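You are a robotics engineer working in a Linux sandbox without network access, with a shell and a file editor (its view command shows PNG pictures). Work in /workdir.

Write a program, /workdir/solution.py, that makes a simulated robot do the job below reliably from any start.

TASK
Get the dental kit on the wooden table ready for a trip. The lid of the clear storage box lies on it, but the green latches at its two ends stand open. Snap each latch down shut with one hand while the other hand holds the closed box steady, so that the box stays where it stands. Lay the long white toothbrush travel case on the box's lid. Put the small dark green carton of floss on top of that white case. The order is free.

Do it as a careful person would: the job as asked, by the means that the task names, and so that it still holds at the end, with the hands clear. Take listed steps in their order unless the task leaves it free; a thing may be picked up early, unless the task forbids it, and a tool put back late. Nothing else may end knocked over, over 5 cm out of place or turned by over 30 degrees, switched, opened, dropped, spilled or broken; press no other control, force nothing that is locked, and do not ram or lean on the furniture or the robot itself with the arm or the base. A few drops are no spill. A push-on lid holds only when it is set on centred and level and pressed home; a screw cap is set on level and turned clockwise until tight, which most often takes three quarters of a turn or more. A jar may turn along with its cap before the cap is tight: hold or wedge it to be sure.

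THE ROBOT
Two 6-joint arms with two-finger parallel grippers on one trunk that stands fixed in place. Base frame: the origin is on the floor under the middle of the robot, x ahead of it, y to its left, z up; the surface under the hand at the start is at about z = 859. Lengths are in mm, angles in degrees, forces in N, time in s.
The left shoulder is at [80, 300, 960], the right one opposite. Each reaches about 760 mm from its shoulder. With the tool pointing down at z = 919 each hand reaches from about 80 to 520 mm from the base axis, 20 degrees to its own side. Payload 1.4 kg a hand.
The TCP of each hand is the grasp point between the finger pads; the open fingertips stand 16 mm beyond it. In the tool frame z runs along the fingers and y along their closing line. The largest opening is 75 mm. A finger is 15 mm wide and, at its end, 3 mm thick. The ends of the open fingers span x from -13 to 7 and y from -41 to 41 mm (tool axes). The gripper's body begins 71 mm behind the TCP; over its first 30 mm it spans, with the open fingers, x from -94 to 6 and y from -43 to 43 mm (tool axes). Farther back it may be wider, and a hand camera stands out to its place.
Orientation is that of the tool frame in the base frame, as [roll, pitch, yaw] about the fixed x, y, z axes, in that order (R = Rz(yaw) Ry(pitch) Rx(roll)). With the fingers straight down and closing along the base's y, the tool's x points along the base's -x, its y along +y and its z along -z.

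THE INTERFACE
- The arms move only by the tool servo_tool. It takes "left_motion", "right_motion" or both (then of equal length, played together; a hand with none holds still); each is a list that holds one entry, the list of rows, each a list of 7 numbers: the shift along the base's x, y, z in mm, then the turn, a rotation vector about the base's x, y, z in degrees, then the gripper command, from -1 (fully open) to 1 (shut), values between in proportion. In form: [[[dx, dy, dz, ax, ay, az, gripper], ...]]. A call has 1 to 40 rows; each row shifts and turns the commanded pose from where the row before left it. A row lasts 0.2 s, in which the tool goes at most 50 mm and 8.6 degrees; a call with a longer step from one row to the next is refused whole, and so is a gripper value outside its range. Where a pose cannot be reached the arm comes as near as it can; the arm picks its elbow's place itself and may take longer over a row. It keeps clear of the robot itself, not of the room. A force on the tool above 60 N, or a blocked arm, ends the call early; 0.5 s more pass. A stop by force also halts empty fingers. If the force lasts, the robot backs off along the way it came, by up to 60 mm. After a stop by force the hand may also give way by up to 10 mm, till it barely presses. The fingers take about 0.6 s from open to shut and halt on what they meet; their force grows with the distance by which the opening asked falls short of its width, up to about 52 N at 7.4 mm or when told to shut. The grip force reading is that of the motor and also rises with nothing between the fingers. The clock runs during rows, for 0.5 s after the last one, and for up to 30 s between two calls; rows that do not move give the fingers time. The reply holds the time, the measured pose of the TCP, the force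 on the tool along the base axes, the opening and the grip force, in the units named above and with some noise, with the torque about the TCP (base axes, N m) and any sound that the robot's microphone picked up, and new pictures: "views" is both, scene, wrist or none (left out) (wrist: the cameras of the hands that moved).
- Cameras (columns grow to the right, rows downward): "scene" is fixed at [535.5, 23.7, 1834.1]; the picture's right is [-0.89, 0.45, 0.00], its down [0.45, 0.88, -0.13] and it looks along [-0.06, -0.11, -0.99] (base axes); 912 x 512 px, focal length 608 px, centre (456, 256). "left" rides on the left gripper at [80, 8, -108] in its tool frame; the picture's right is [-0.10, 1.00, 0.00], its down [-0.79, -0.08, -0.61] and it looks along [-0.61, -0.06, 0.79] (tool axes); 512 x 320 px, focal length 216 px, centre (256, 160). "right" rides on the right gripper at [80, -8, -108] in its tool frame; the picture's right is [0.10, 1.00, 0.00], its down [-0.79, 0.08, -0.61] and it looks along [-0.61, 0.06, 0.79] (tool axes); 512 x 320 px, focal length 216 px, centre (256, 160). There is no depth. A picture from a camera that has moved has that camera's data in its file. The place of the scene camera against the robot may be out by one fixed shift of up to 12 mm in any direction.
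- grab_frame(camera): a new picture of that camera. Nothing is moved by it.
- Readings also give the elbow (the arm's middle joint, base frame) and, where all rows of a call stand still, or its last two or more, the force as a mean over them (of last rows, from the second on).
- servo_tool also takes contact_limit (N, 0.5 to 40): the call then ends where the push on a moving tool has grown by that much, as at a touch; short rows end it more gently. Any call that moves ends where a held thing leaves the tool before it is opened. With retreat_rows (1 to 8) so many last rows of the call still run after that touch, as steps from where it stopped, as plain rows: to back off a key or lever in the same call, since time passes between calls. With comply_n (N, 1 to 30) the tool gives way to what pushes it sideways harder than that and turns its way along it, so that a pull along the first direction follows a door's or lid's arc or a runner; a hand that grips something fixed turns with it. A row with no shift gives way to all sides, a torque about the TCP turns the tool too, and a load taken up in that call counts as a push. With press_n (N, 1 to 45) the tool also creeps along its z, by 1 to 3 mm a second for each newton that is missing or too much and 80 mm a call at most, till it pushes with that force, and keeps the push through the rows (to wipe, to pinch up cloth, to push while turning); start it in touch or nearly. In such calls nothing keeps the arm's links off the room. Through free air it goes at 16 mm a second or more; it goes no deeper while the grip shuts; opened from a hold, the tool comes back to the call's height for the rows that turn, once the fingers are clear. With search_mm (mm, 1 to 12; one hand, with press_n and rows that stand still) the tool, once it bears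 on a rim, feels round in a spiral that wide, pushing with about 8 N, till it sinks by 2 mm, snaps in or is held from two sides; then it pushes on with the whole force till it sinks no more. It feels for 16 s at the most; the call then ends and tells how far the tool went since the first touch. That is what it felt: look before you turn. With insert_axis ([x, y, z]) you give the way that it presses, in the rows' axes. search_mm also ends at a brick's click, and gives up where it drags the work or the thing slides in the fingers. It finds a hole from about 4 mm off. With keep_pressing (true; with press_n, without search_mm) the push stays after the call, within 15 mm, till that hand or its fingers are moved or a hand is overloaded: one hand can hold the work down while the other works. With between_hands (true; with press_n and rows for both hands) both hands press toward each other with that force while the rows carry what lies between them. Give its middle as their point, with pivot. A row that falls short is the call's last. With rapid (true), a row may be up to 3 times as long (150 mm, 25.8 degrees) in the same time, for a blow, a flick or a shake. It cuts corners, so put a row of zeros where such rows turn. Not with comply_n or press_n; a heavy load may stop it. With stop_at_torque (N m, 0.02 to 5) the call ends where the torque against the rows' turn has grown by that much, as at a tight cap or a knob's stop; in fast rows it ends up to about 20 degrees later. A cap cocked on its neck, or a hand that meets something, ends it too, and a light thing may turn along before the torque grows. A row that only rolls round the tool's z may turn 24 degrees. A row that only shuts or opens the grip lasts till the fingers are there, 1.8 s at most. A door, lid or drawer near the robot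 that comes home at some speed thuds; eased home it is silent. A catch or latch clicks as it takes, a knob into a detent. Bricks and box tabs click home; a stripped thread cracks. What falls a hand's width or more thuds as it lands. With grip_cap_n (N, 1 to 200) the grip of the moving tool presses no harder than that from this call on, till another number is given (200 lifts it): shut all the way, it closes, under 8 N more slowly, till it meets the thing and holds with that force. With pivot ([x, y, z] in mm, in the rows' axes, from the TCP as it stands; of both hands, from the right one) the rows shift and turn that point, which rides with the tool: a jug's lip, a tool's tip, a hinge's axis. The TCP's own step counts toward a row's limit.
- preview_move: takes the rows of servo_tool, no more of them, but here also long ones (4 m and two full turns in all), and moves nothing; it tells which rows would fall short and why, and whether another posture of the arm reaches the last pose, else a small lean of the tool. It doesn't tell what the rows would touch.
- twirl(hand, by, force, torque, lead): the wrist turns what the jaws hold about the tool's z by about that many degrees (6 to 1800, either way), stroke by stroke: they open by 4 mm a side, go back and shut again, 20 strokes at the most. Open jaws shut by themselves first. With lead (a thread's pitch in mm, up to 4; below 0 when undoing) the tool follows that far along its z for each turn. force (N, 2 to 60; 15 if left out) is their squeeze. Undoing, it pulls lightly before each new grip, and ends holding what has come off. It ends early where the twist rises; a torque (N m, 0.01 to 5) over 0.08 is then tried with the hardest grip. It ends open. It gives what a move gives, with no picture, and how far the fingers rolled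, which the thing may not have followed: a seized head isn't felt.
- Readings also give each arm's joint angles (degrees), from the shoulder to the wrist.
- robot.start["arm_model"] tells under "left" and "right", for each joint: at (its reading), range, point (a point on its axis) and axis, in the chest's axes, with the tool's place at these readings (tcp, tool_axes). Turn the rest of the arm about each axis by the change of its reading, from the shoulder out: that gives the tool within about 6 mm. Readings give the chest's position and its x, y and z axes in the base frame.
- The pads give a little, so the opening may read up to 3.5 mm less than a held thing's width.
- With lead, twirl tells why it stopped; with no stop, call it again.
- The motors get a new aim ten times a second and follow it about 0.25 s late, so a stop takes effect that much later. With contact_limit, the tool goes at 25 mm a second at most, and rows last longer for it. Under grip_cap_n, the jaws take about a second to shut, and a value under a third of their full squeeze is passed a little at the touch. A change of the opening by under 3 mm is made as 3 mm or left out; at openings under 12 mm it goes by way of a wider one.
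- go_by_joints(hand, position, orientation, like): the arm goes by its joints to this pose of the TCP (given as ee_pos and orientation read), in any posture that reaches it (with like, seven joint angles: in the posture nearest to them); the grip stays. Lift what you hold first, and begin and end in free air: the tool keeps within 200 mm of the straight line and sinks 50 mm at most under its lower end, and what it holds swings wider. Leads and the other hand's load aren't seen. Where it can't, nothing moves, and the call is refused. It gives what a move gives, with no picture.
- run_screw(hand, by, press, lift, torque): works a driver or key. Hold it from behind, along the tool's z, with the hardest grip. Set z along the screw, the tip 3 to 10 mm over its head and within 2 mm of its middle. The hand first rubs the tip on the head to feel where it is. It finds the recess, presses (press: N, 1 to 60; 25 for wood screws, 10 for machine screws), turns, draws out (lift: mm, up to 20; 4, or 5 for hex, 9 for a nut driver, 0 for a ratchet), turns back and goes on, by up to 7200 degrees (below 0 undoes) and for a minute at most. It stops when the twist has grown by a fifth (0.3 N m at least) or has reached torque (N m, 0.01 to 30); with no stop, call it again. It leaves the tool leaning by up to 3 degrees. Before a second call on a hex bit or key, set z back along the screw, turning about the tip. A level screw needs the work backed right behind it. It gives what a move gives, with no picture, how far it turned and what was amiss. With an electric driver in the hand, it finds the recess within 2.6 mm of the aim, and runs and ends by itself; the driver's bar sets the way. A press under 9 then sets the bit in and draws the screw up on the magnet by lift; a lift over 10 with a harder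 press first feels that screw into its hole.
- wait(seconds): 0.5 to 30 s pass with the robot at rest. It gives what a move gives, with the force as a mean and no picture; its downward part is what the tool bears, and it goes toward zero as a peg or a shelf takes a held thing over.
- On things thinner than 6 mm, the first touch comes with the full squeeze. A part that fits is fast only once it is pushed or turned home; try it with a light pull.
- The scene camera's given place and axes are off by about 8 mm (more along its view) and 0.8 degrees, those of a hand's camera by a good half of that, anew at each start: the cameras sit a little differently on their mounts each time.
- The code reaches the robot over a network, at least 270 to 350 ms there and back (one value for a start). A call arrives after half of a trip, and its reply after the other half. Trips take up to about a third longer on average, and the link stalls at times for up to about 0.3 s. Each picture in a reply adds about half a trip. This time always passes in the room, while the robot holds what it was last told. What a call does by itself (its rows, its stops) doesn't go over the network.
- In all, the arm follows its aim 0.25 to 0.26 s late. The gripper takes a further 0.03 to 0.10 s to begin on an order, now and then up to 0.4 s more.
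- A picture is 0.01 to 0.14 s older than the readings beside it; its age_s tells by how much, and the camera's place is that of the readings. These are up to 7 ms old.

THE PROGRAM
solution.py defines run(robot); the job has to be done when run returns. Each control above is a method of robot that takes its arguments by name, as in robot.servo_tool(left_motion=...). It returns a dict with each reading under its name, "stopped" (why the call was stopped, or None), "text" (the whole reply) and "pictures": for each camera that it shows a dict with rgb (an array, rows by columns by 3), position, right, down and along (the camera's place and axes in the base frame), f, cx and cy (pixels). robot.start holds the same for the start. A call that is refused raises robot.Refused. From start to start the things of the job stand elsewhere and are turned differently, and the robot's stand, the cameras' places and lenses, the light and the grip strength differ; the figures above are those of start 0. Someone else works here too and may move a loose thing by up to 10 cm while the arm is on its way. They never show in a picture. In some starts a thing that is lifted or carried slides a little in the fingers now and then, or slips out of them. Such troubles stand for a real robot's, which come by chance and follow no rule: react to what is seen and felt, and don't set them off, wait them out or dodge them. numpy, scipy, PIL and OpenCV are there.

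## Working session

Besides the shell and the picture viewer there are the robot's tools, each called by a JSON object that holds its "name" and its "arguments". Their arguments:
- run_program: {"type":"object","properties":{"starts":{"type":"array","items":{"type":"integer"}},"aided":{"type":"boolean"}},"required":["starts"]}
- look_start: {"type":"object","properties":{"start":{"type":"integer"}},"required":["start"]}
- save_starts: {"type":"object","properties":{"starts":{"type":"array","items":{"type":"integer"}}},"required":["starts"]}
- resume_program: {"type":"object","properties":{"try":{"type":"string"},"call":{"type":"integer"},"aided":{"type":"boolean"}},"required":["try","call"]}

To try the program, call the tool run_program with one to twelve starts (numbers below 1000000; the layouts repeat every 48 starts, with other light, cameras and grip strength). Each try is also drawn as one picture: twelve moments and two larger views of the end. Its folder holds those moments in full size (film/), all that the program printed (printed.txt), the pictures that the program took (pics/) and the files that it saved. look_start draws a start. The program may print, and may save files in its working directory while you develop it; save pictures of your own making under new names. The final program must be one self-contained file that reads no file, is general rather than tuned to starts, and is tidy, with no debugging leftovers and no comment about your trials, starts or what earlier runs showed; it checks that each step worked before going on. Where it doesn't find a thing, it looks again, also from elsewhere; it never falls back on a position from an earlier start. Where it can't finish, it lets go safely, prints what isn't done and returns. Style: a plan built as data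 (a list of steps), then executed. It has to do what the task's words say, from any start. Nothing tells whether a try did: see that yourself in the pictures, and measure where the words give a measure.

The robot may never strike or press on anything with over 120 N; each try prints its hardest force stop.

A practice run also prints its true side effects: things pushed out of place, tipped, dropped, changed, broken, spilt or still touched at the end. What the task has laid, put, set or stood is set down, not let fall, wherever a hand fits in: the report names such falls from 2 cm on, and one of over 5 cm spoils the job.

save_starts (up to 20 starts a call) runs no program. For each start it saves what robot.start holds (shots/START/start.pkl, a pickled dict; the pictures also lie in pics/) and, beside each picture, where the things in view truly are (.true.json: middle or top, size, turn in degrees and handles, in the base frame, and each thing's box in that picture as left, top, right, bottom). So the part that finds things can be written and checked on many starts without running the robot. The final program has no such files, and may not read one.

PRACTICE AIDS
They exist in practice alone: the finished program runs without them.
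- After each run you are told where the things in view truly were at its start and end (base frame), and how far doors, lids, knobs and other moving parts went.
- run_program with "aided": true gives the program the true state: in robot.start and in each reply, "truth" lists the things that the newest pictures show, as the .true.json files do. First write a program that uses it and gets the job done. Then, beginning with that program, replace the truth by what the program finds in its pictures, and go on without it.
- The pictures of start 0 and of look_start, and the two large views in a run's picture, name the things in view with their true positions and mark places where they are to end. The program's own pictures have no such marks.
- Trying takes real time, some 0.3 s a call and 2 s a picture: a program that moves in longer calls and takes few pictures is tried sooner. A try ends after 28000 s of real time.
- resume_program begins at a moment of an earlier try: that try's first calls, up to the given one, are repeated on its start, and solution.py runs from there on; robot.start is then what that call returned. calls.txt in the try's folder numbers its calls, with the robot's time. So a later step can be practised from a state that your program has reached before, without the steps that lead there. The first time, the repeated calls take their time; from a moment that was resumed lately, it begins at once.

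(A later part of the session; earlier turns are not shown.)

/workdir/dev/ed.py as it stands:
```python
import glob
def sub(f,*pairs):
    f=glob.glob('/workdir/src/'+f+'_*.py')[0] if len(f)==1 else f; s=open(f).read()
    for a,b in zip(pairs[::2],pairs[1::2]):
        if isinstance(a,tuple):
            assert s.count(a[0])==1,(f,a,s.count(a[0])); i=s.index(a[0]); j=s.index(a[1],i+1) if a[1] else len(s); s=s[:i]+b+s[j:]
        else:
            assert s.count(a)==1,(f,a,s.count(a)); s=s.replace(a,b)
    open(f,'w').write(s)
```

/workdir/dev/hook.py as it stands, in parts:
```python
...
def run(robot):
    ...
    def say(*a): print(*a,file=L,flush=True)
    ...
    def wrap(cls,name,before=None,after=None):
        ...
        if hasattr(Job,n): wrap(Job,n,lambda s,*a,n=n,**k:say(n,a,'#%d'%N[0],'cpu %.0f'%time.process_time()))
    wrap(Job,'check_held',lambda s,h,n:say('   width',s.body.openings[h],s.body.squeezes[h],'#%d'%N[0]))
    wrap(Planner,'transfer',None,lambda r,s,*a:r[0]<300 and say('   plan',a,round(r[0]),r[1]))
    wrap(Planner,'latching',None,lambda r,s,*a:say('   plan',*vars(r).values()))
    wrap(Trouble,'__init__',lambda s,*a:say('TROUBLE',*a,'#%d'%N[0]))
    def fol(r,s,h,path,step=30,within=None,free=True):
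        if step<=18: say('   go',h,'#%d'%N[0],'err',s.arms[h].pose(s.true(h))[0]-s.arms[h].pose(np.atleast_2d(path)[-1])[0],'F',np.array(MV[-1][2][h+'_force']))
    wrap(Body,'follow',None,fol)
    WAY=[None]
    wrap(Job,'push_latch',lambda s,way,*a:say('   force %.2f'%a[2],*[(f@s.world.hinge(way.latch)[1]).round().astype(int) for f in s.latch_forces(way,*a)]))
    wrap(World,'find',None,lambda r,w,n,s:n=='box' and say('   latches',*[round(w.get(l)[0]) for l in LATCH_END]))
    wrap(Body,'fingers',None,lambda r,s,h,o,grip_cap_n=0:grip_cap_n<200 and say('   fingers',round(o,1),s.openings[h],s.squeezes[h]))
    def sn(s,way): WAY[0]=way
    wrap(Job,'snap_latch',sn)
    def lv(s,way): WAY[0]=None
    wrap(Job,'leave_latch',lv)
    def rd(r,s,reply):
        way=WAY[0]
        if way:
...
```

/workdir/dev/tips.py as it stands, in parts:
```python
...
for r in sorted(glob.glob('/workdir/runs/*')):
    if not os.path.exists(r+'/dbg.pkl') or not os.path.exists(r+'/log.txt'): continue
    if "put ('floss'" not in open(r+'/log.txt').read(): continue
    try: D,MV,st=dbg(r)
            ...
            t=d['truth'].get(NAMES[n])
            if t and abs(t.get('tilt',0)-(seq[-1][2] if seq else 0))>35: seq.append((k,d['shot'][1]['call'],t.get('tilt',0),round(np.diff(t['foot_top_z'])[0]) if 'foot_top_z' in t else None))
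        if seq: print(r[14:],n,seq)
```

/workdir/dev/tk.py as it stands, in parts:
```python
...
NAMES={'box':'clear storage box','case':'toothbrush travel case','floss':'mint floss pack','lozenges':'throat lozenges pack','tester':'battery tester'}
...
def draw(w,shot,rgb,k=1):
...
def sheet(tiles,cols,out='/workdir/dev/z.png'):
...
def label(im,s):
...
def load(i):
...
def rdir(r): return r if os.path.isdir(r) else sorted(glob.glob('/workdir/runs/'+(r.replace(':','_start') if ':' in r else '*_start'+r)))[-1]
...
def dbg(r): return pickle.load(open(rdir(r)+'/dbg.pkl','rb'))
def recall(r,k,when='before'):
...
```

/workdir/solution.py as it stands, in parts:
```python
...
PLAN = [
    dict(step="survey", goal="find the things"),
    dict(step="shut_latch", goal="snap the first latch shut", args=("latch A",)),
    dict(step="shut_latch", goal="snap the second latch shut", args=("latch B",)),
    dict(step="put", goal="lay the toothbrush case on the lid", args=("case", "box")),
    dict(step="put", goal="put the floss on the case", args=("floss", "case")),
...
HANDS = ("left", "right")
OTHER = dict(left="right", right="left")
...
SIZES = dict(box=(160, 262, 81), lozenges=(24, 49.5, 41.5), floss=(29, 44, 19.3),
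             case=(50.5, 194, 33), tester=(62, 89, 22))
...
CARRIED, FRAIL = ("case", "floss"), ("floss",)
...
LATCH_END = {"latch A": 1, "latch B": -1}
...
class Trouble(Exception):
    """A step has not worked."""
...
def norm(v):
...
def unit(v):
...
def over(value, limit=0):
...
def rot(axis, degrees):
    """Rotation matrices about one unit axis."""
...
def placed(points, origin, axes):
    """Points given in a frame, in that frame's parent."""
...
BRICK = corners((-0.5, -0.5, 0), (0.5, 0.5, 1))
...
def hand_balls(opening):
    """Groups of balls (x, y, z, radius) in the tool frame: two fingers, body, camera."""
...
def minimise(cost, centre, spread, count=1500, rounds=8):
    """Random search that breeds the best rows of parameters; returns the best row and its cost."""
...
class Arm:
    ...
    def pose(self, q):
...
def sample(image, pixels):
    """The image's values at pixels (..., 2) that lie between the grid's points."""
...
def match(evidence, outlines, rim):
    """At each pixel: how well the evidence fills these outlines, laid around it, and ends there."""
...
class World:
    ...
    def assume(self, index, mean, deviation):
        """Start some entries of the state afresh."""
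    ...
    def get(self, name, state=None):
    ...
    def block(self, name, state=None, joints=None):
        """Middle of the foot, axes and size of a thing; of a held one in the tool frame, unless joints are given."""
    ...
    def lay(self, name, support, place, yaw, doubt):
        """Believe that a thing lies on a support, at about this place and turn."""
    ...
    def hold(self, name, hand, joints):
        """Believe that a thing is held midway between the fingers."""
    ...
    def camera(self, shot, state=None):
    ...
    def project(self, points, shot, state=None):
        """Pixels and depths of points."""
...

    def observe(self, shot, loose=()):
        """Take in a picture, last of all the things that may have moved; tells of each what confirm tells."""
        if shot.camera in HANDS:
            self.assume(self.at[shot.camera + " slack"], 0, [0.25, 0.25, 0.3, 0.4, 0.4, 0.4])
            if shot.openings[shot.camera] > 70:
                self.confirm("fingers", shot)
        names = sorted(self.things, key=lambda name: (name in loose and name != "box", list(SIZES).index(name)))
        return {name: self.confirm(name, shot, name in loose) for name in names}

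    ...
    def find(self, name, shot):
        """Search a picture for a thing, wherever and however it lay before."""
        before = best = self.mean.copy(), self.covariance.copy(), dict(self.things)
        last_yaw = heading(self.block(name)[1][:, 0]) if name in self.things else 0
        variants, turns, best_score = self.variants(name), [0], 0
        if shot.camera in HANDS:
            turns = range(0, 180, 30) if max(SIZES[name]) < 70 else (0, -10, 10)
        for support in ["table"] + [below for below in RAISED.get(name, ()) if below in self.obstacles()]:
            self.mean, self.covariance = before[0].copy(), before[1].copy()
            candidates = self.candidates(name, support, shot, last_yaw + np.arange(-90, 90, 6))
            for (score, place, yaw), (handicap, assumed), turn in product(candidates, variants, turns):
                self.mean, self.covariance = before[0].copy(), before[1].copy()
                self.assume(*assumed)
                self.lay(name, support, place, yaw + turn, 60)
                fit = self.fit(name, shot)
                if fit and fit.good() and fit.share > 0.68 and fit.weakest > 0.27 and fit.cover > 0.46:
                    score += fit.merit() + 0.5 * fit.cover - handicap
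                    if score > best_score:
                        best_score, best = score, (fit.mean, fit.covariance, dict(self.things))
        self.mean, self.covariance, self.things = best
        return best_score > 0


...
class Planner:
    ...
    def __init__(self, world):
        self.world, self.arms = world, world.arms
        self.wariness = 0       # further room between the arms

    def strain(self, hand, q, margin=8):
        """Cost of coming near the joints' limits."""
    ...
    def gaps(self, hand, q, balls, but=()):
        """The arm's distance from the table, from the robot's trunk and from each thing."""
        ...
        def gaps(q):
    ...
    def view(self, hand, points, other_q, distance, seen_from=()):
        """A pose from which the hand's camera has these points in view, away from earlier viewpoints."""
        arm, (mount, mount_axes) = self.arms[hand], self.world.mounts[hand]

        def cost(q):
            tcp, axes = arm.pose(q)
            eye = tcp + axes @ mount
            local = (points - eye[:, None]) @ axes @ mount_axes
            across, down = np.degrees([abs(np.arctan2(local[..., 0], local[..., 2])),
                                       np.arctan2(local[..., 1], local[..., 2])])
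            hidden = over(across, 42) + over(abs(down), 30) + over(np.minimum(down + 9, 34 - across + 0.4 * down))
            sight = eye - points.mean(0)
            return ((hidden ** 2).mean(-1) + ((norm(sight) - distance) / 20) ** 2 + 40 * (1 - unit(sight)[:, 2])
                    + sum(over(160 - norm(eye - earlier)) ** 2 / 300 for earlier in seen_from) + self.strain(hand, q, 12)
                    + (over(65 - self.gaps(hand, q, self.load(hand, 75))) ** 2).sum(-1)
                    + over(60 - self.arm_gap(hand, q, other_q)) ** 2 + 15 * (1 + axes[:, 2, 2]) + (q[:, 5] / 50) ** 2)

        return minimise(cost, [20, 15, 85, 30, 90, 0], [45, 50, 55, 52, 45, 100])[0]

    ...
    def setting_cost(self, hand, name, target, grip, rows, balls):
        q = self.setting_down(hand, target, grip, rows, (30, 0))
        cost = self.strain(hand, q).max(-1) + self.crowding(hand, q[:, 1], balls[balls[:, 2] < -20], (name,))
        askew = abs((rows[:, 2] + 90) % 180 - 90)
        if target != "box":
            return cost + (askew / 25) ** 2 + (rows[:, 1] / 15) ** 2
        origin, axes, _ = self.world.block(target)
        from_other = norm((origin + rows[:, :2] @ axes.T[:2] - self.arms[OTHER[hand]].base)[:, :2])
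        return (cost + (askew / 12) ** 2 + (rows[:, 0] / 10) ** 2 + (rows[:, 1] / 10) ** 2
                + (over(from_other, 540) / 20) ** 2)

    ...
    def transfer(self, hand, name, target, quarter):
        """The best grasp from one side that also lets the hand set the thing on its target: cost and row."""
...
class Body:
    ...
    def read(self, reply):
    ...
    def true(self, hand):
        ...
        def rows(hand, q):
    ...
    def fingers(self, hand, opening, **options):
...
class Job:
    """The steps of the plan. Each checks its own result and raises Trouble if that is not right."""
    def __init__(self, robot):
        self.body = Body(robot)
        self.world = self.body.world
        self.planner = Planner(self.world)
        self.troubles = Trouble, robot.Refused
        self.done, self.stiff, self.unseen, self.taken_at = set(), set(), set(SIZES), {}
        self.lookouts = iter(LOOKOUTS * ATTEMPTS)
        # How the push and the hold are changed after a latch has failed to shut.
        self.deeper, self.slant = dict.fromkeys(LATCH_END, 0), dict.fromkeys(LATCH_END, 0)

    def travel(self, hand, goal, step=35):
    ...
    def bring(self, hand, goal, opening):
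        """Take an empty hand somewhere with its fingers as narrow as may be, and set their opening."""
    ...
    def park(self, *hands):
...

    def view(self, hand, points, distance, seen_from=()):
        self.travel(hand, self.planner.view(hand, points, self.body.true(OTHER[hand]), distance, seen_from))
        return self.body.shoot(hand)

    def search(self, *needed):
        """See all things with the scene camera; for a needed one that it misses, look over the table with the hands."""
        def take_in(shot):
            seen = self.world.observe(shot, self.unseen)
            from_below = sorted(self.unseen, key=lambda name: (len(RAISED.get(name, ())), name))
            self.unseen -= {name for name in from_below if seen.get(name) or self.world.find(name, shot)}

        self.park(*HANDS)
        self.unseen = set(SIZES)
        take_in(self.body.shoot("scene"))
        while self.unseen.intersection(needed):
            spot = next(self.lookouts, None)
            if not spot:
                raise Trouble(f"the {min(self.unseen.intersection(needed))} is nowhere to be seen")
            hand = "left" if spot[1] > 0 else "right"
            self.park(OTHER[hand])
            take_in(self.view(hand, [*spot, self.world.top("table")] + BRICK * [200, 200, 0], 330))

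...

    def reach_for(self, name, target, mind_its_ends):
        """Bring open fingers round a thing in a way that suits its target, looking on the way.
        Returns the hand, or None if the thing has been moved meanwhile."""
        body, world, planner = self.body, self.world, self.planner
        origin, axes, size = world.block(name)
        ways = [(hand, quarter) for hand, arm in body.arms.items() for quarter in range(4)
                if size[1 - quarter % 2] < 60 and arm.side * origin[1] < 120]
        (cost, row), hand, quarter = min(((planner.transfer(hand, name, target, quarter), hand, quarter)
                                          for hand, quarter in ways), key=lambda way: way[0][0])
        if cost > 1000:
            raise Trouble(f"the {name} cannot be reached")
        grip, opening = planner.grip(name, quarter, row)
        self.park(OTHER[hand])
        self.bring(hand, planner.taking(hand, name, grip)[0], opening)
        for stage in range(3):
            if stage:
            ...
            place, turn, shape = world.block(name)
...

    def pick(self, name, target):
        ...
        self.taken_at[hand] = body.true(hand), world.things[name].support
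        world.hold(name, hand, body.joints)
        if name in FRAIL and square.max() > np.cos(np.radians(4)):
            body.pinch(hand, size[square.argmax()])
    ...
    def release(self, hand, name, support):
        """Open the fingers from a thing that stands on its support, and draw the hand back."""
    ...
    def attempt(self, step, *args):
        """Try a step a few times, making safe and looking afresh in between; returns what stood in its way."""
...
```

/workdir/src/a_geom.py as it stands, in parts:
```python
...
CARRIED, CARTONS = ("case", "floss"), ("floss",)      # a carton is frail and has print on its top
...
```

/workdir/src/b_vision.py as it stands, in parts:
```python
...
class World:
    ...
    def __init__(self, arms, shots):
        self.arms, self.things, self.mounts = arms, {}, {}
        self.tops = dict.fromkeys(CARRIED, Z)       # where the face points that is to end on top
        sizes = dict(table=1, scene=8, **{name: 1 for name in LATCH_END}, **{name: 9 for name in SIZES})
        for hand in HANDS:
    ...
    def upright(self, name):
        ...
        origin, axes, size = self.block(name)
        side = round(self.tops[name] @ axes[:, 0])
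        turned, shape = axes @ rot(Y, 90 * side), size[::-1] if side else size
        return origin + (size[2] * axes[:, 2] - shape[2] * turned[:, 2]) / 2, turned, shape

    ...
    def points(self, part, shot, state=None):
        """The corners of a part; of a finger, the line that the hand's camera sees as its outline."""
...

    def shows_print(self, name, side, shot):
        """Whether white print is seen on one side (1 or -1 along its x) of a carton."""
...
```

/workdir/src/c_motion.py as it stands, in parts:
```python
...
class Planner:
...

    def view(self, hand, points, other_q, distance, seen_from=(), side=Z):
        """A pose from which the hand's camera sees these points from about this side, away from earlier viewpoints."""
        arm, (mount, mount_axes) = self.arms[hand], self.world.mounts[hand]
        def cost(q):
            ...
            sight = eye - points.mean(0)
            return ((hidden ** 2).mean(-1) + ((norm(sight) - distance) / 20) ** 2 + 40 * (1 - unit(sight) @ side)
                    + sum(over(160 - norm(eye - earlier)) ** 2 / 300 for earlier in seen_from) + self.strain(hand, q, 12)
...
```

```bash
cd /workdir/dev; python3 - <<'E'
from ed import sub
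sub('b','''        self.tops = dict.fromkeys(CARRIED, Z)       # where the face points that is to end on top
''','''        self.side_up = 0        # of the thing that is being taken: a side (1 or -1 along x) that is to end on top
''',
('''        side = round(self.tops[name] @ axes[:, 0])''','''        return origin + (size[2]'''),'''        turned, shape = axes @ rot(Y, 90 * self.side_up), size[::-1] if self.side_up else size
''',
('    def shows_print(self','    def observe(self'),'''    def printed_side(self, name, shot):
        """The side (1 or -1 along x) of a carton that bears white print, judged by the one in view; 0 if neither is."""
        origin, axes, size = self.block(name)
        side = round(unit(self.camera(shot)[0] - origin) @ axes[:, 0])
        face = np.array(list(product([side / 2], np.linspace(-0.35, 0.35, 15), np.linspace(0.2, 0.8, 15))))
        red, green, _ = sample(shot.tones, self.project(placed(face * size, origin, axes), shot)[0][:, None]).T
        return side if np.ptp(np.percentile(red, (40, 95))) > 0.17 * np.median(green) else -side

''',
'self.lay(name, support, place, yaw + turn, 60)','self.lay(name, support, place, last_yaw + (yaw + turn - last_yaw + 90) % 180 - 90, 60)')
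sub('c','''        self.wariness = 0       # further room between the arms
''','''        self.wariness = 0       # further room between the arms
        self.side_near = 0      # of the thing that is being taken: a side that is to end facing the robot
''',
'''        askew = abs((rows[:, 2] + 90) % 180 - 90)
        if target != "box":
            return cost + (askew / 25) ** 2 + (rows[:, 1] / 15) ** 2
        origin, axes, _ = self.world.block(target)
''','''        askew, (origin, axes, _) = abs((rows[:, 2] + 90) % 180 - 90), self.world.block(target)
        if self.side_near:
            cost += 60 * (1 + self.side_near * (rot(Z, rows[:, 2]) @ axes)[:, 0, 0])
        if target != "box":
            return cost + (askew / 25) ** 2 + (rows[:, 1] / 15) ** 2
''',
'seen_from=(), side=Z):','seen_from=(), pull=Z):',
'"""A pose from which the hand\'s camera sees these points from about this side, away from earlier viewpoints."""',
'''"""A pose from which the hand's camera has these points in view, away from earlier viewpoints.
        The camera is drawn to the side that pull points to, the more so the longer that is."""''',
'40 * (1 - unit(sight) @ side)','40 * (1 - unit(sight) @ pull)')
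sub('d','''        self.done, self.stiff, self.unseen, self.taken_at = set(), set(), set(SIZES), {}
''','''        self.done, self.stiff, self.unseen = set(), set(), set(SIZES)
        self.taken_at, self.first_heights = {}, {}
''',
'''    def view(self, hand, points, distance, seen_from=()):
        self.travel(hand, self.planner.view(hand, points, self.body.true(OTHER[hand]), distance, seen_from))
''','''    def view(self, hand, points, distance, seen_from=(), pull=Z):
        self.travel(hand, self.planner.view(hand, points, self.body.true(OTHER[hand]), distance, seen_from, pull))
''',
('    def reach_for(self','        self.park(OTHER[hand])\n        self.bring(hand, planner.taking'),'''    def fallen_over(self, name):
        return name in CARTONS and self.world.get(name)[8] > self.first_heights.get(name, np.inf) + 4

    def find_top(self, name):
        """The side on which a carton that has fallen over has its printed top; else 0."""
        world = self.world
        for side in (1, -1):
            if self.fallen_over(name):
                origin, axes, size = world.block(name)
                normal = axes[:, 0] * side * np.copysign(1, -axes[0, 0])
                hand = min(HANDS, key=lambda hand: norm(origin + 150 * normal - world.arms[hand].base))
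                self.park(OTHER[hand])
                shot = self.view(hand, placed(BRICK * size, origin, axes), 190, pull=3 * normal + Z)
                if world.observe(shot, [name])[name] and self.fallen_over(name) and world.printed_side(name, shot):
                    return world.printed_side(name, shot)
        return 0

    def choose_grasp(self, name, target):
        """The hand, grip and opening that suit a thing and its target. What has fallen over is to be turned up
        on the way; if no hand can do that, it is to end with its top facing the robot, ready for another attempt."""
        world, planner, top = self.world, self.planner, self.find_top(name)
        origin, _, size = world.block(name)
        ways = [(hand, quarter) for hand, arm in world.arms.items() for quarter in range(4)
                if size[1 - quarter % 2] < 60 and arm.side * origin[1] < 120]
        for world.side_up, planner.side_near in ((top, 0), (0, top)) if top else ((0, 0),):
            (cost, row), hand, quarter = min(((planner.transfer(hand, name, target, quarter), hand, quarter)
                                              for hand, quarter in ways), key=lambda way: way[0][0])
            if cost < (120 if world.side_up else 1000):
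                return hand, *planner.grip(name, quarter, row)
        raise Trouble(f"the {name} cannot be reached")

    def reach_for(self, name, target, mind_its_ends):
        """Bring open fingers round a thing, looking on the way.
        Returns the hand, or None if the thing has been moved meanwhile."""
        body, world, planner = self.body, self.world, self.planner
        hand, grip, opening = self.choose_grasp(name, target)
        origin, axes, size = world.block(name)
''',
'''        world.hold(name, hand, body.joints)
''','''        self.first_heights.setdefault(name, size[2])
        world.hold(name, hand, body.joints)
''')
s=open('hook.py').read()
s=s.replace("    WAY=[None]\n","    WAY=[None]\n    wrap(World,'printed_side',None,lambda r,w,n,s:say('   printed',r,w.block(n)[1][:,0]*r))\n",1)
open('hook.py','w').write(s)
E
cat x7.py; cat > x8.py <<'E'

# ---- dev test: floss only, from a state in which it has fallen over
PLAN[:]=[PLAN[0],PLAN[4]]
_init=Job.__init__
def _i(s,r):
    _init(s,r); s.done|={'case'}; s.first_heights['floss']=19.3
    for l in LATCH_END: s.world.assume(s.world.at[l],0,2)
Job.__init__=_i
E
cd ..; cat src/[a-d]_*.py dev/x8.py dev/hook.py > solution.py; python3 -m py_compile solution.py; awk 'length>124' src/*.py; grep -n "left the tool\|scene" runs/084_start1012/calls.txt | cut -c1-100 | tail -8; ls runs/084_start1012/pics runs/080_start259/pics| grep scene.png | tr '\n' ' '
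```

```text
del PLAN[3:]
000_scene.png 006_scene.png 051_scene.png 080_scene.png 099_scene.png 112_scene.png 131_scene.png 138_scene.png 158_scene.png 169_scene.png 170_scene.png 171_scene.png 000_scene.png 006_scene.png 052_scene.png 080_scene.png 095_scene.png 107_scene.png 129_scene.png 136_scene.png 156_scene.png 167_scene.png 168_scene.png 169_scene.png 
```

```bash
cd /workdir/dev; python3 - <<'E'
from ed import sub
sub('d','''        self.release(hand, name, target)
        self.done.add(name)
''','''        self.release(hand, name, target)
        if self.fallen_over(name):
            raise Trouble(f"the {name} lies on its side")
        self.done.add(name)
''')
E
cat > x8.py <<'E'

# ---- dev test: no latches; the floss is toppled after its first pick
PLAN[:]=[PLAN[0],PLAN[3],PLAN[4]]
PASSES=1
_pick=Job.pick; _once=[]
def _p(s,name,target):
    hand=_pick(s,name,target)
    if name=='floss' and not _once:
        _once.append(1); arm=s.body.arms[hand]; q0=s.body.true(hand); o,A,sz=s.world.block(name); c=o+A[:,2]*sz[2]/2
        t0,R0=arm.pose(q0); goal=t0+R0@c; goal[2]=s.world.top('table')+36; balls=np.vstack(hand_balls(60))
        rng=np.random.default_rng(int(goal[0]*100)); want=rot(Z,rng.uniform(-180,180))@X
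        def cost(q):
            t,R=arm.pose(q); up=R@A[:,2]
            return (norm((t+R@c-goal)*[1,1,4])/20)**2+2000*over(up[:,2],0.3)**2+30*(1-up@want)+s.planner.strain(hand,q)+(over(10-s.planner.gaps(hand,q,s.planner.load(hand,60)))**2).sum(-1)
        s.travel(hand,minimise(cost,q0,[30,50,60,80,60,120],6000,12)[0],20)
        s.body.fingers(hand,s.body.openings[hand]+20); s.body.fingers(hand,s.body.openings[hand])
        raise Trouble('test drop')
    return hand
Job.pick=_p
E
cd ..; cat src/[a-d]_*.py dev/x8.py dev/hook.py > solution.py; python3 -m py_compile solution.py
cat > dev/tip.py <<'E'
from tk import *
import re
for r in sys.argv[1:]:
    D=dbg(r)[0]; L=open(rdir(r)+'/log.txt').read(); L=L[L.index("put ('floss'"):].split('\n'); o=[]; last=0
    for l in L:
        m=re.match(r'   (\d+) (observe|find)',l)
        if m:
            d=D[int(m[1])]; t=d['truth'][NAMES['floss']]; w=(t.get('tilt',0),round(np.diff(t.get('foot_top_z',[0,19]))[0]/5)*5,round(d['after'][0][11+18+8]/5)*5)
            if w!=last and d['after'][2]['floss']['support'] not in HANDS: o.append('[%s tilt %d h %d bel %d]'%(m[1],*w)); last=w
        elif l.startswith(('TROUBLE','END','   printed')) or 'Error' in l: o.append(l.strip().replace('TROUBLE ','!')[:60])
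    print(r,*o)
E
```

```text
(no output)
```

{"name": "run_program", "arguments": {"starts": [1017,1018,1019,1020,1021,1022], "aided": true}}

```text
start 1017: the program ran to its end; ended at 210 s after 87 calls; force stops 0; side effects: none; picture: runs/085_start1017/film.png
truly, at the start (base frame, mm): clear storage box middle [516.0, 36.0, 892.0], turned -123.0 degrees; clear box front latch middle [400.0, 117.0, 939.0], turned to 90.0 degrees (shut 0.0, open 90.0); clear box back latch middle [638.0, -36.0, 939.0], turned to 90.0 degrees (shut 0.0, open 90.0); toothbrush travel case middle [494.0, -182.0, 873.0], turned 72.0 degrees; clear box lid middle [516.0, 36.0, 932.0], turned -123.0 degrees; mint floss pack middle [579.0, 294.0, 866.0], turned 3.0 degrees; throat lozenges pack middle [564.0, 248.0, 877.0], turned 179.0 degrees; whitening strips box middle [449.0, 61.0, 876.0], turned -123.0 degrees; guest towel middle [593.0, -449.0, 857.0], its own corners [[340.0, -286.0, 857.0], [327.0, -577.0, 860.0], [829.0, -603.0, 857.0], [842.0, -311.0, 858.0]], 100% lying open; toothbrush middle [542.0, 55.0, 899.0], turned -123.0 degrees; floss picks box middle [549.0, 14.0, 876.0], turned -123.0 degrees; battery tester button middle [733.0, -165.0, 877.0], slid to -0.0 (shut 0.0, open 2.0); rechargeable battery middle [732.0, 155.0, 867.0], turned -95.0 degrees; cotton scarf middle [617.0, 600.0, 857.0], its own corners [[369.0, 860.0, 857.0], [364.0, 363.0, 859.0], [863.0, 345.0, 857.0], [868.0, 842.0, 858.0]], 100% lying open; rechargeable battery middle [731.0, 124.0, 867.0], turned -91.0 degrees; battery tester middle [750.0, -153.0, 868.0], turned -99.0 degrees
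truly, at the end (base frame, mm): clear storage box middle [516.0, 36.0, 892.0], turned -123.0 degrees; clear box front latch middle [400.0, 117.0, 939.0], turned to 90.0 degrees (shut 0.0, open 90.0); clear box back latch middle [638.0, -36.0, 939.0], turned to 90.0 degrees (shut 0.0, open 90.0); toothbrush travel case middle [520.0, 36.0, 955.0], turned 77.0 degrees; clear box lid middle [516.0, 36.0, 932.0], turned -123.0 degrees; mint floss pack middle [520.0, 35.0, 981.0], turned -6.0 degrees; guest towel middle [593.0, -449.0, 857.0], its own corners [[340.0, -286.0, 857.0], [327.0, -577.0, 860.0], [829.0, -603.0, 857.0], [842.0, -311.0, 858.0]], 100% lying open; throat lozenges pack middle [564.0, 248.0, 877.0], turned 179.0 degrees; whitening strips box middle [449.0, 61.0, 876.0], turned -123.0 degrees; cotton scarf middle [617.0, 600.0, 857.0], its own corners [[369.0, 860.0, 857.0], [364.0, 363.0, 859.0], [863.0, 345.0, 857.0], [868.0, 842.0, 858.0]], 100% lying open
truly, parts that move: clear box front latch turns from 0 (shut) to 90 (open) degrees: 90 at the start, 90 to 90 on the way, 90 at the end; clear box back latch turns from 0 (shut) to 90 (open) degrees: 90 at the start, 90 to 90 on the way, 90 at the end; battery tester button slides from 0 (shut) to 2 (open) mm: -0 at the start, -0 to -0 on the way, -0 at the end

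start 1018: the program ran to its end; ended at 223 s after 91 calls; force stops 0; side effects: none; picture: runs/085_start1018/film.png
truly, at the start (base frame, mm): clear storage box middle [476.0, 69.0, 889.0], turned 162.0 degrees; clear box front latch middle [525.0, 202.0, 936.0], turned to 90.0 degrees (shut 0.0, open 90.0); clear box back latch middle [437.0, -67.0, 936.0], turned to 90.0 degrees (shut 0.0, open 90.0); toothbrush travel case middle [460.0, -139.0, 870.0], turned -92.0 degrees; clear box lid middle [476.0, 69.0, 930.0], turned 162.0 degrees; mint floss pack middle [446.0, 293.0, 864.0], turned 120.0 degrees; throat lozenges pack middle [552.0, 274.0, 876.0], turned -174.0 degrees; whitening strips box middle [484.0, 140.0, 873.0], turned 162.0 degrees; toothbrush middle [501.0, 48.0, 897.0], turned 162.0 degrees; floss picks box middle [464.0, 31.0, 873.0], turned 162.0 degrees; guest towel middle [668.0, -414.0, 855.0], its own corners [[396.0, -284.0, 855.0], [420.0, -574.0, 858.0], [921.0, -538.0, 855.0], [897.0, -247.0, 856.0]], 100% lying open; rechargeable battery middle [730.0, 202.0, 865.0], turned -88.0 degrees; rechargeable battery middle [733.0, 171.0, 865.0], turned -84.0 degrees; cotton scarf middle [561.0, 630.0, 855.0], its own corners [[282.0, 856.0, 855.0], [339.0, 363.0, 857.0], [837.0, 407.0, 855.0], [780.0, 900.0, 855.0]], 100% lying open; rechargeable battery middle [736.0, 140.0, 865.0], turned -80.0 degrees; battery dish middle [738.0, 124.0, 863.0], turned -84.0 degrees
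truly, at the end (base frame, mm): clear storage box middle [476.0, 69.0, 889.0], turned 162.0 degrees; clear box front latch middle [525.0, 202.0, 936.0], turned to 90.0 degrees (shut 0.0, open 90.0); clear box back latch middle [437.0, -67.0, 936.0], turned to 90.0 degrees (shut 0.0, open 90.0); toothbrush travel case middle [486.0, 66.0, 952.0], turned -19.0 degrees; clear box lid middle [476.0, 69.0, 930.0], turned 162.0 degrees; mint floss pack middle [489.0, 66.0, 978.0], turned -152.0 degrees; throat lozenges pack middle [552.0, 274.0, 876.0], turned -174.0 degrees; whitening strips box middle [484.0, 140.0, 873.0], turned 162.0 degrees; cotton scarf middle [561.0, 630.0, 855.0], its own corners [[282.0, 856.0, 855.0], [339.0, 363.0, 857.0], [837.0, 407.0, 855.0], [780.0, 900.0, 855.0]], 100% lying open; guest towel middle [668.0, -414.0, 855.0], its own corners [[396.0, -284.0, 855.0], [420.0, -574.0, 858.0], [921.0, -538.0, 855.0], [897.0, -247.0, 856.0]], 100% lying open; floss picks box middle [464.0, 31.0, 873.0], turned 162.0 degrees; toothbrush middle [501.0, 48.0, 897.0], turned 162.0 degrees
truly, parts that move: clear box front latch turns from 0 (shut) to 90 (open) degrees: 90 at the start, 90 to 90 on the way, 90 at the end; clear box back latch turns from 0 (shut) to 90 (open) degrees: 90 at the start, 90 to 90 on the way, 90 at the end; battery tester button slides from 0 (shut) to 2 (open) mm: -0 at the start, -0 to -0 on the way, -0 at the end

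start 1019: the program ran to its end; ended at 238 s after 93 calls; force stops 0; side effects: none; picture: runs/085_start1019/film.png
truly, at the start (base frame, mm): clear storage box middle [523.0, -49.0, 885.0], turned -100.0 degrees; clear box front latch middle [384.0, -19.0, 932.0], turned to 90.0 degrees (shut 0.0, open 90.0); clear box back latch middle [663.0, -70.0, 932.0], turned to 90.0 degrees (shut 0.0, open 90.0); toothbrush travel case middle [573.0, -217.0, 866.0], turned 101.0 degrees; clear box lid middle [523.0, -49.0, 926.0], turned -100.0 degrees; mint floss pack middle [475.0, 166.0, 860.0], turned -115.0 degrees; throat lozenges pack middle [569.0, 205.0, 870.0], turned 179.0 degrees; whitening strips box middle [451.0, -51.0, 869.0], turned -100.0 degrees; floss picks box middle [562.0, -56.0, 869.0], turned -100.0 degrees; toothbrush middle [540.0, -22.0, 893.0], turned -100.0 degrees; cotton scarf middle [656.0, 515.0, 851.0], its own corners [[404.0, 771.0, 851.0], [406.0, 275.0, 853.0], [906.0, 263.0, 851.0], [904.0, 760.0, 851.0]], 100% lying open; guest towel middle [647.0, -534.0, 851.0], its own corners [[391.0, -375.0, 851.0], [383.0, -666.0, 854.0], [884.0, -685.0, 851.0], [893.0, -394.0, 852.0]], 100% lying open; battery tester button middle [783.0, -249.0, 870.0], slid to -0.0 (shut 0.0, open 2.0); battery tester middle [800.0, -236.0, 861.0], turned -99.0 degrees; rechargeable battery middle [775.0, -84.0, 861.0], turned -87.0 degrees; rechargeable battery middle [777.0, 71.0, 861.0], turned -95.0 degrees
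truly, at the end (base frame, mm): clear storage box middle [523.0, -49.0, 885.0], turned -100.0 degrees; clear box front latch middle [384.0, -19.0, 932.0], turned to 90.0 degrees (shut 0.0, open 90.0); clear box back latch middle [663.0, -70.0, 932.0], turned to 90.0 degrees (shut 0.0, open 90.0); toothbrush travel case middle [513.0, -38.0, 948.0], turned 82.0 degrees; clear box lid middle [523.0, -49.0, 926.0], turned -100.0 degrees; mint floss pack middle [506.0, -39.0, 974.0], turned -20.0 degrees; throat lozenges pack middle [569.0, 205.0, 870.0], turned 179.0 degrees; whitening strips box middle [451.0, -51.0, 869.0], turned -100.0 degrees; guest towel middle [647.0, -534.0, 851.0], its own corners [[391.0, -375.0, 851.0], [383.0, -666.0, 854.0], [884.0, -685.0, 851.0], [893.0, -394.0, 852.0]], 100% lying open; cotton scarf middle [656.0, 515.0, 851.0], its own corners [[404.0, 771.0, 851.0], [406.0, 275.0, 853.0], [906.0, 263.0, 851.0], [904.0, 760.0, 851.0]], 100% lying open
truly, parts that move: clear box front latch turns from 0 (shut) to 90 (open) degrees: 90 at the start, 90 to 90 on the way, 90 at the end; clear box back latch turns from 0 (shut) to 90 (open) degrees: 90 at the start, 90 to 90 on the way, 90 at the end; battery tester button slides from 0 (shut) to 2 (open) mm: -0 at the start, -0 to -0 on the way, -0 at the end

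start 1020: the program ran to its end; ended at 330 s after 120 calls; force stops 0; side effects: none; picture: runs/085_start1020/film.png
truly, at the start (base frame, mm): clear storage box middle [424.0, 75.0, 902.0], turned 179.0 degrees; clear box front latch middle [430.0, 216.0, 949.0], turned to 90.0 degrees (shut 0.0, open 90.0); clear box back latch middle [427.0, -67.0, 949.0], turned to 90.0 degrees (shut 0.0, open 90.0); toothbrush travel case middle [426.0, -181.0, 884.0], turned -152.0 degrees; clear box lid middle [424.0, 75.0, 943.0], turned 179.0 degrees; mint floss pack middle [390.0, 266.0, 877.0], turned -85.0 degrees; whitening strips box middle [410.0, 145.0, 886.0], turned 179.0 degrees; throat lozenges pack middle [496.0, 284.0, 887.0], turned 179.0 degrees; toothbrush middle [454.0, 62.0, 910.0], turned 179.0 degrees; floss picks box middle [423.0, 35.0, 886.0], turned 179.0 degrees; guest towel middle [602.0, -456.0, 868.0], its own corners [[346.0, -297.0, 868.0], [338.0, -588.0, 870.0], [840.0, -607.0, 868.0], [848.0, -315.0, 869.0]], 100% lying open; cotton scarf middle [610.0, 593.0, 868.0], its own corners [[358.0, 850.0, 868.0], [361.0, 353.0, 869.0], [860.0, 342.0, 868.0], [858.0, 838.0, 868.0]], 100% lying open
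truly, at the end (base frame, mm): clear storage box middle [422.0, 74.0, 902.0], turned 179.0 degrees; clear box front latch middle [429.0, 216.0, 949.0], turned to 90.0 degrees (shut 0.0, open 90.0); clear box back latch middle [426.0, -67.0, 949.0], turned to 90.0 degrees (shut 0.0, open 90.0); toothbrush travel case middle [423.0, 70.0, 965.0], turned -164.0 degrees; clear box lid middle [422.0, 74.0, 943.0], turned 179.0 degrees; mint floss pack middle [450.0, 227.0, 877.0], turned -90.0 degrees; throat lozenges pack middle [496.0, 284.0, 887.0], turned 179.0 degrees; whitening strips box middle [409.0, 144.0, 886.0], turned 179.0 degrees; guest towel middle [602.0, -456.0, 868.0], its own corners [[346.0, -297.0, 868.0], [338.0, -588.0, 870.0], [840.0, -607.0, 868.0], [848.0, -315.0, 869.0]], 100% lying open; toothbrush middle [453.0, 62.0, 910.0], turned 179.0 degrees; floss picks box middle [422.0, 34.0, 886.0], turned 179.0 degrees; cotton scarf middle [610.0, 593.0, 868.0], its own corners [[358.0, 850.0, 868.0], [361.0, 353.0, 869.0], [860.0, 342.0, 868.0], [858.0, 838.0, 868.0]], 100% lying open
truly, parts that move: clear box front latch turns from 0 (shut) to 90 (open) degrees: 90 at the start, 90 to 90 on the way, 90 at the end; clear box back latch turns from 0 (shut) to 90 (open) degrees: 90 at the start, 90 to 90 on the way, 90 at the end; battery tester button slides from 0 (shut) to 2 (open) mm: -0 at the start, -0 to -0 on the way, -0 at the end
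Not done: put the floss on the case (the floss is not seen where it was)

start 1021: the program ran to its end; ended at 225 s after 92 calls; force stops 0; side effects: none; picture: runs/085_start1021/film.png
truly, at the start (base frame, mm): clear storage box middle [501.0, -56.0, 902.0], turned 100.0 degrees; clear box front latch middle [642.0, -37.0, 949.0], turned to 90.0 degrees (shut 0.0, open 90.0); clear box back latch middle [362.0, -85.0, 949.0], turned to 90.0 degrees (shut 0.0, open 90.0); toothbrush travel case middle [535.0, -270.0, 883.0], turned -103.0 degrees; clear box lid middle [501.0, -56.0, 942.0], turned 100.0 degrees; mint floss pack middle [535.0, 159.0, 876.0], turned 104.0 degrees; throat lozenges pack middle [564.0, 209.0, 887.0], turned 174.0 degrees; toothbrush middle [494.0, -88.0, 909.0], turned 100.0 degrees; floss picks box middle [462.0, -63.0, 886.0], turned 100.0 degrees; guest towel middle [565.0, -534.0, 867.0], its own corners [[327.0, -350.0, 867.0], [289.0, -639.0, 870.0], [786.0, -708.0, 867.0], [825.0, -419.0, 868.0]], 100% lying open; cotton scarf middle [681.0, 509.0, 867.0], its own corners [[456.0, 789.0, 867.0], [408.0, 295.0, 869.0], [904.0, 233.0, 867.0], [952.0, 727.0, 868.0]], 100% lying open; whitening strips box middle [568.0, -30.0, 886.0], turned 100.0 degrees; battery tester button middle [729.0, -264.0, 887.0], slid to -0.0 (shut 0.0, open 2.0); rechargeable battery middle [756.0, 55.0, 877.0], turned -100.0 degrees; battery tester middle [747.0, -253.0, 878.0], turned -104.0 degrees; rechargeable battery middle [753.0, 24.0, 877.0], turned -96.0 degrees
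truly, at the end (base frame, mm): clear storage box middle [502.0, -58.0, 902.0], turned 100.0 degrees; clear box front latch middle [642.0, -39.0, 949.0], turned to 90.0 degrees (shut 0.0, open 90.0); clear box back latch middle [363.0, -87.0, 949.0], turned to 90.0 degrees (shut 0.0, open 90.0); toothbrush travel case middle [493.0, -61.0, 965.0], turned -78.0 degrees; clear box lid middle [502.0, -58.0, 942.0], turned 100.0 degrees; mint floss pack middle [492.0, -63.0, 991.0], turned -9.0 degrees; guest towel middle [565.0, -534.0, 867.0], its own corners [[327.0, -350.0, 867.0], [289.0, -639.0, 870.0], [786.0, -708.0, 867.0], [825.0, -419.0, 868.0]], 100% lying open; throat lozenges pack middle [564.0, 209.0, 887.0], turned 174.0 degrees; floss picks box middle [462.0, -64.0, 886.0], turned 100.0 degrees
truly, parts that move: clear box front latch turns from 0 (shut) to 90 (open) degrees: 90 at the start, 90 to 90 on the way, 90 at the end; clear box back latch turns from 0 (shut) to 90 (open) degrees: 90 at the start, 90 to 90 on the way, 90 at the end; battery tester button slides from 0 (shut) to 2 (open) mm: -0 at the start, -0 to -0 on the way, -0 at the end

start 1022: the program ran to its end; ended at 389 s after 141 calls; force stops 0; side effects: green pack was dropped, not set down; picture: runs/085_start1022/film.png
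truly, at the start (base frame, mm): clear storage box middle [572.0, 31.0, 903.0], turned 145.0 degrees; clear box front latch middle [657.0, 144.0, 950.0], turned to 90.0 degrees (shut 0.0, open 90.0); clear box back latch middle [495.0, -89.0, 950.0], turned to 90.0 degrees (shut 0.0, open 90.0); toothbrush travel case middle [477.0, -171.0, 885.0], turned -90.0 degrees; clear box lid middle [572.0, 31.0, 944.0], turned 145.0 degrees; mint floss pack middle [409.0, 204.0, 878.0], turned -178.0 degrees; throat lozenges pack middle [609.0, 276.0, 889.0], turned 174.0 degrees; guest towel middle [585.0, -421.0, 869.0], its own corners [[345.0, -239.0, 869.0], [310.0, -528.0, 871.0], [807.0, -593.0, 869.0], [843.0, -303.0, 870.0]], 100% lying open; whitening strips box middle [599.0, 97.0, 887.0], turned 145.0 degrees; floss picks box middle [549.0, -2.0, 887.0], turned 145.0 degrees; toothbrush middle [590.0, 4.0, 911.0], turned 145.0 degrees
truly, at the end (base frame, mm): clear storage box middle [572.0, 31.0, 903.0], turned 145.0 degrees; clear box front latch middle [657.0, 144.0, 950.0], turned to 90.0 degrees (shut 0.0, open 90.0); clear box back latch middle [495.0, -89.0, 950.0], turned to 90.0 degrees (shut 0.0, open 90.0); toothbrush travel case middle [563.0, 26.0, 966.0], turned -39.0 degrees; clear box lid middle [572.0, 31.0, 944.0], turned 145.0 degrees; mint floss pack middle [530.0, 196.0, 878.0], turned 91.0 degrees; guest towel middle [585.0, -421.0, 869.0], its own corners [[345.0, -239.0, 869.0], [310.0, -528.0, 871.0], [807.0, -593.0, 869.0], [843.0, -303.0, 870.0]], 100% lying open; throat lozenges pack middle [609.0, 276.0, 889.0], turned 174.0 degrees
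truly, parts that move: clear box front latch turns from 0 (shut) to 90 (open) degrees: 90 at the start, 90 to 90 on the way, 90 at the end; clear box back latch turns from 0 (shut) to 90 (open) degrees: 90 at the start, 90 to 90 on the way, 90 at the end; battery tester button slides from 0 (shut) to 2 (open) mm: -0 at the start, -0 to -0 on the way, -0 at the end
Not done: put the floss on the case (a move ended early (stopped in row 10 (left hand): the held thing left the tool; the commanded pose is now the measured one))
```

```bash
cd /workdir/dev; python3 tip.py 085:10{17,18,19,20,21,22}; for s in 1020 1022; do echo == $s; sed -n "/test drop/,\$p" ../runs/085_start$s/log.txt | grep -v "fingers\|^search\|^make_safe\|^put\|tester'\] \|   go " | sed -E 's/(lo|te|fi|bo|ca)[ !][0-9]+\/[0-9]+\/[0-9]+ ?//g; s/\[\{.*\}\]//' | cut -c1-125 | tail -42; done
```

```text
085:1017 [19 tilt 0 h 20 bel 20] !test drop #54 [22 tilt 90 h 30 bel 20] [23 tilt 90 h 30 bel 30] printed 1 [-0.5 -0.9 -0. ] printed 1 [-0.5 -0.9 -0. ] [31 tilt 0 h 20 bel 20] END #87 cpu 45
085:1018 [19 tilt 0 h 20 bel 20] !test drop #56 [22 tilt 90 h 45 bel 20] [23 tilt 90 h 45 bel 45] printed 1 [-0.9 -0.4  0. ] printed 1 [-0.9 -0.4  0. ] [31 tilt 0 h 20 bel 20] END #91 cpu 46
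085:1019 [19 tilt 0 h 20 bel 20] !test drop #58 END #93 cpu 57
085:1020 [29 tilt 0 h 20 bel 20] !the floss is not seen where it was #67 !the floss is not seen where it was #80 !the floss is not seen where it was #102 !the floss is not seen where it was #117 END #120 cpu 88
085:1021 [19 tilt 0 h 20 bel 20] !test drop #57 [22 tilt 90 h 30 bel 20] [23 tilt 90 h 30 bel 30] printed 1 [-0.2  1.  -0. ] printed 1 [-0.2  1.  -0. ] [31 tilt 0 h 20 bel 20] END #92 cpu 46
085:1022 [19 tilt 0 h 20 bel 20] !a move ended early (stopped in row 3 (left hand): the held  !the floss does not stay in one place #92 !test drop #115 [35 tilt 90 h 45 bel 20] [36 tilt 90 h 45 bel 45] printed 1 [-0.2 -1.  -0. ] printed 1 [-0.2 -1.  -0. ] !a move ended early (stopped in row 10 (left hand): the held END #141 cpu 124
== 1020
== 1022
TROUBLE test drop #115
release ('left', 'floss', 'table') #116 cpu 107
   35 observe #120 scene   fl!43/42/1 fl!43/42/0 
   36 find #120 scene ['floss']  fl 64/42/1 fl 95/64/2 True
   37 observe #122 left [['floss']] [ 0.3  4.3 -0.2] fl 91/65/3 fl 93/64/0 fl!45/53/2 fl!27/55/1 
   printed 1 [-0.2 -1.  -0. ]
   printed 1 [-0.2 -1.  -0. ]
   plan ('left', 'floss', 'case', 0) 60 [-55.    3.8   4.1  -0.3   0.    0.1  -0. ]
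   plan ('left', 'floss', 'case', 1) 215 [-55.  -18.9 -20.   -0.2   0.    3.4  -0.5]
   plan ('left', 'floss', 'case', 2) 64 [ 43.   -3.8   5.4   1.    0.    4.7 -54.7]
   38 observe #125 left [['floss']] [ 1.2  4.2 -0.1] fl 71/68/1 fl 71/68/1 fl 71/68/1 fl 71/68/1 fl 71/68/1 fl 73/68/0 fl!45/
   39 observe #129 left [['floss']] [-0.9 -1.7 -0.3] fl 82/82/1 fl 82/83/0 fl!52/54/0 fl 68/67/1 
   40 observe #131 left [['floss']] [0.2 1.1 0.5] fl 100/95/0 fl 100/95/0 fl!51/64/0 fl 76/83/2 
   width 29.4 6.4 #132
   width 29.4 6.7 #134
   41 observe #135 scene [['case']]  
   #136 stopped in row 10 (left hand): the held thing left the tool; the commanded pose is now the measured one ['stopped in 
TROUBLE a move ended early (stopped in row 10 (left hand): the held thing left the tool; the commanded pose is now the measur
release ('left', 'floss', 'table') #138 cpu 124
END #141 cpu 124
```

```bash
cd /workdir/dev; cat > fl.sh <<'E'
sed -n "/^put ('floss/,\$p" ../runs/${1/:/_start}/log.txt | grep -v "fingers\|^search\|^make_safe\|^put\|tester'\] \|   go \|width" | sed -E 's/(lo|te|fi|bo|ca)[ !][0-9]+\/[0-9]+\/[0-9]+ ?//g; s/\[\{.*\}\]//; s/\[\[.floss.\]\] \[[^]]*\]//; s/(fl[ !][0-9\/]+ )\1+/\1/g' | cut -c1-125
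E
bash fl.sh 085:1020 | head -22; echo; bash fl.sh 085:1022 | sed -n 5,34p;  python3 - <<'E'
from tk import *
tiles=[]
for r,ks in (('085:1020',range(29,36)),('085:1022',range(22,29))):
    D=dbg(r)[0]; seen=set(); n=0
    for k in ks:
        c=D[k]['shot'][1]['call']
        if k+1<len(D) and D[k+1]['shot'][1]['call']==c or n>=3: continue
        w,sh,rgb,d=recall(r,k,'after'); im=draw(w,sh,rgb); n+=1
        if sh.camera=='scene':
            p=w.project(w.points('floss',sh),sh)[0].mean(0).astype(int); x,y=np.clip(p-[128,80],0,[656,352]); im=draw(w,sh,rgb,2)[2*y:2*y+320,2*x:2*x+512]
        tiles.append(label(im,f'{r} {k}'))
    tiles+= [tiles[0]*0]*(3-n)
sheet(tiles,3)
E
```

```text
   plan ('left', 'floss', 'case', 0) 81 [-45.9  -7.8  -5.9  -2.8   0.    2.2  -1.2]
   plan ('left', 'floss', 'case', 1) 21 [ 16.5   0.    0.    0.1   0.    1.7 -18.1]
   plan ('left', 'floss', 'case', 3) 21 [-25.3   0.    0.   -0.1   0.   -0.   -0.1]
   29 observe #57 left  fl 95/97/0 fl 64/97/0 fl!54/97/0 
   30 observe #59 left  fl!0/0/0 
   31 find #59 left ['floss'] [ 0.1 -0.  -0. ] fl 97/83/5 fl 97/91/1 True
   plan ('left', 'floss', 'case', 1) 84 [ 11.6  -7.7  -6.2   1.1   0.    7.1 -14. ]
   plan ('left', 'floss', 'case', 3) 102 [-45.1   3.7  -5.9  -3.8   0.    0.2  -1.2]
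   32 observe #64 left  fl 88/86/0 fl 88/89/0 fl 73/93/0 
   33 observe #67 left  
   34 find #67 left ['floss'] [0. 0. 0.] False
TROUBLE the floss is not seen where it was #67
   35 observe #71 scene   
   37 find #71 scene ['floss']  False
   38 observe #73 left  [-0.7  0.  -0.3] fl 100/74/0 fl 100/71/0 fl 89/77/0 fl!48/64/0 
   plan ('left', 'floss', 'case', 1) 85 [ 12.3  -8.7  -6.1   0.4   0.   -1.  -14.3]
   plan ('left', 'floss', 'case', 3) 102 [-45.1   3.6  -6.4  -3.8   0.   -0.1  -1.7]
   40 observe #77 left  fl 82/86/0 fl 82/87/0 fl 80/89/0 fl 89/90/0 
   41 observe #80 left  
   42 find #80 left ['floss'] [0. 0. 0.] False
TROUBLE the floss is not seen where it was #80
   43 observe #84 scene   

   19 observe #41 left  fl 98/63/4 fl 98/65/1 fl!46/54/0 fl!43/45/1 
   20 observe #45 left  fl 100/65/3 fl 100/64/0 fl!39/51/0 fl!45/39/1 
   21 observe #48 left  fl 73/71/1 fl 73/71/0 fl 62/56/2 fl!32/37/0 
   #56 stopped in row 3 (left hand): the held thing left the tool; the commanded pose is now the measured one ['stopped in ro
TROUBLE a move ended early (stopped in row 3 (left hand): the held thing left the tool; the commanded pose is now the measure
release ('left', 'floss', 'table') #58 cpu 28
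   22 observe #62 scene   fl 93/87/0 
   plan ('left', 'floss', 'case', 0) 30 [-38.4   0.    0.   -0.1   0.   -1.1   4.3]
   plan ('left', 'floss', 'case', 1) 29 [-45.2   0.    0.   -0.2   0.    0.6 -42.9]
   plan ('left', 'floss', 'case', 2) 48 [ 35.7   0.    0.    1.5   0.  -32.3  59. ]
   plan ('left', 'floss', 'case', 3) 250 [ 32.4 -12.3  20.    6.5   0.  -26.3 196.3]
   23 observe #65 left  fl 100/64/2 fl 100/66/0 fl!50/57/0 fl!38/46/1 
   24 observe #68 left  fl!5/0/0 fl 60/55/14 fl!22/17/3 fl!21/24/2 
   plan ('left', 'floss', 'case', 0) 30 [-38.4   0.    0.   -0.1   0.   -0.9   3.8]
   plan ('left', 'floss', 'case', 1) 29 [-45.3   0.    0.   -0.2   0.   -0.4 -42.9]
   plan ('left', 'floss', 'case', 2) 48 [ 36.2   0.    0.    1.6   0.  -29.1  59.5]
   25 observe #73 left  fl 86/63/8 fl 93/65/1 fl!48/48/1 fl!38/46/4 
   plan ('left', 'floss', 'case', 0) 33 [-38.3   0.    0.    0.1   0.   -2.3   6. ]
   plan ('left', 'floss', 'case', 1) 29 [-45.4   0.    0.   -0.2   0.    0.4 -42.7]
   plan ('left', 'floss', 'case', 2) 46 [ 35.8   0.    0.    0.6   0.  -25.4  59.1]
   26 observe #76 left  fl 96/60/0 fl 98/60/0 fl!45/54/0 fl!39/43/0 
   27 observe #80 left  fl!46/49/4 fl 98/64/1 fl!48/51/0 fl!41/38/0 
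   plan ('left', 'floss', 'case', 0) 33 [-38.3   0.    0.    0.1   0.   -2.2   6. ]
   plan ('left', 'floss', 'case', 1) 29 [-45.5   0.    0.   -0.1   0.    0.8 -42.6]
   plan ('left', 'floss', 'case', 2) 47 [ 36.1   0.    0.    0.7   0.  -20.9  59.8]
   28 observe #84 left  fl 59/58/15 fl 98/61/0 fl!57/53/2 fl!50/43/4 
   plan ('left', 'floss', 'case', 0) 33 [-38.3   0.    0.    0.1   0.   -2.5   5.6]
   plan ('left', 'floss', 'case', 1) 29 [-45.3   0.    0.   -0.3   0.    0.1 -43. ]
   plan ('left', 'floss', 'case', 2) 46 [ 36.1   0.    0.   -0.    0.  -21.2  59.6]
   29 observe #87 left  fl 96/61/0 fl!45/55/0 fl!39/44/0 
```

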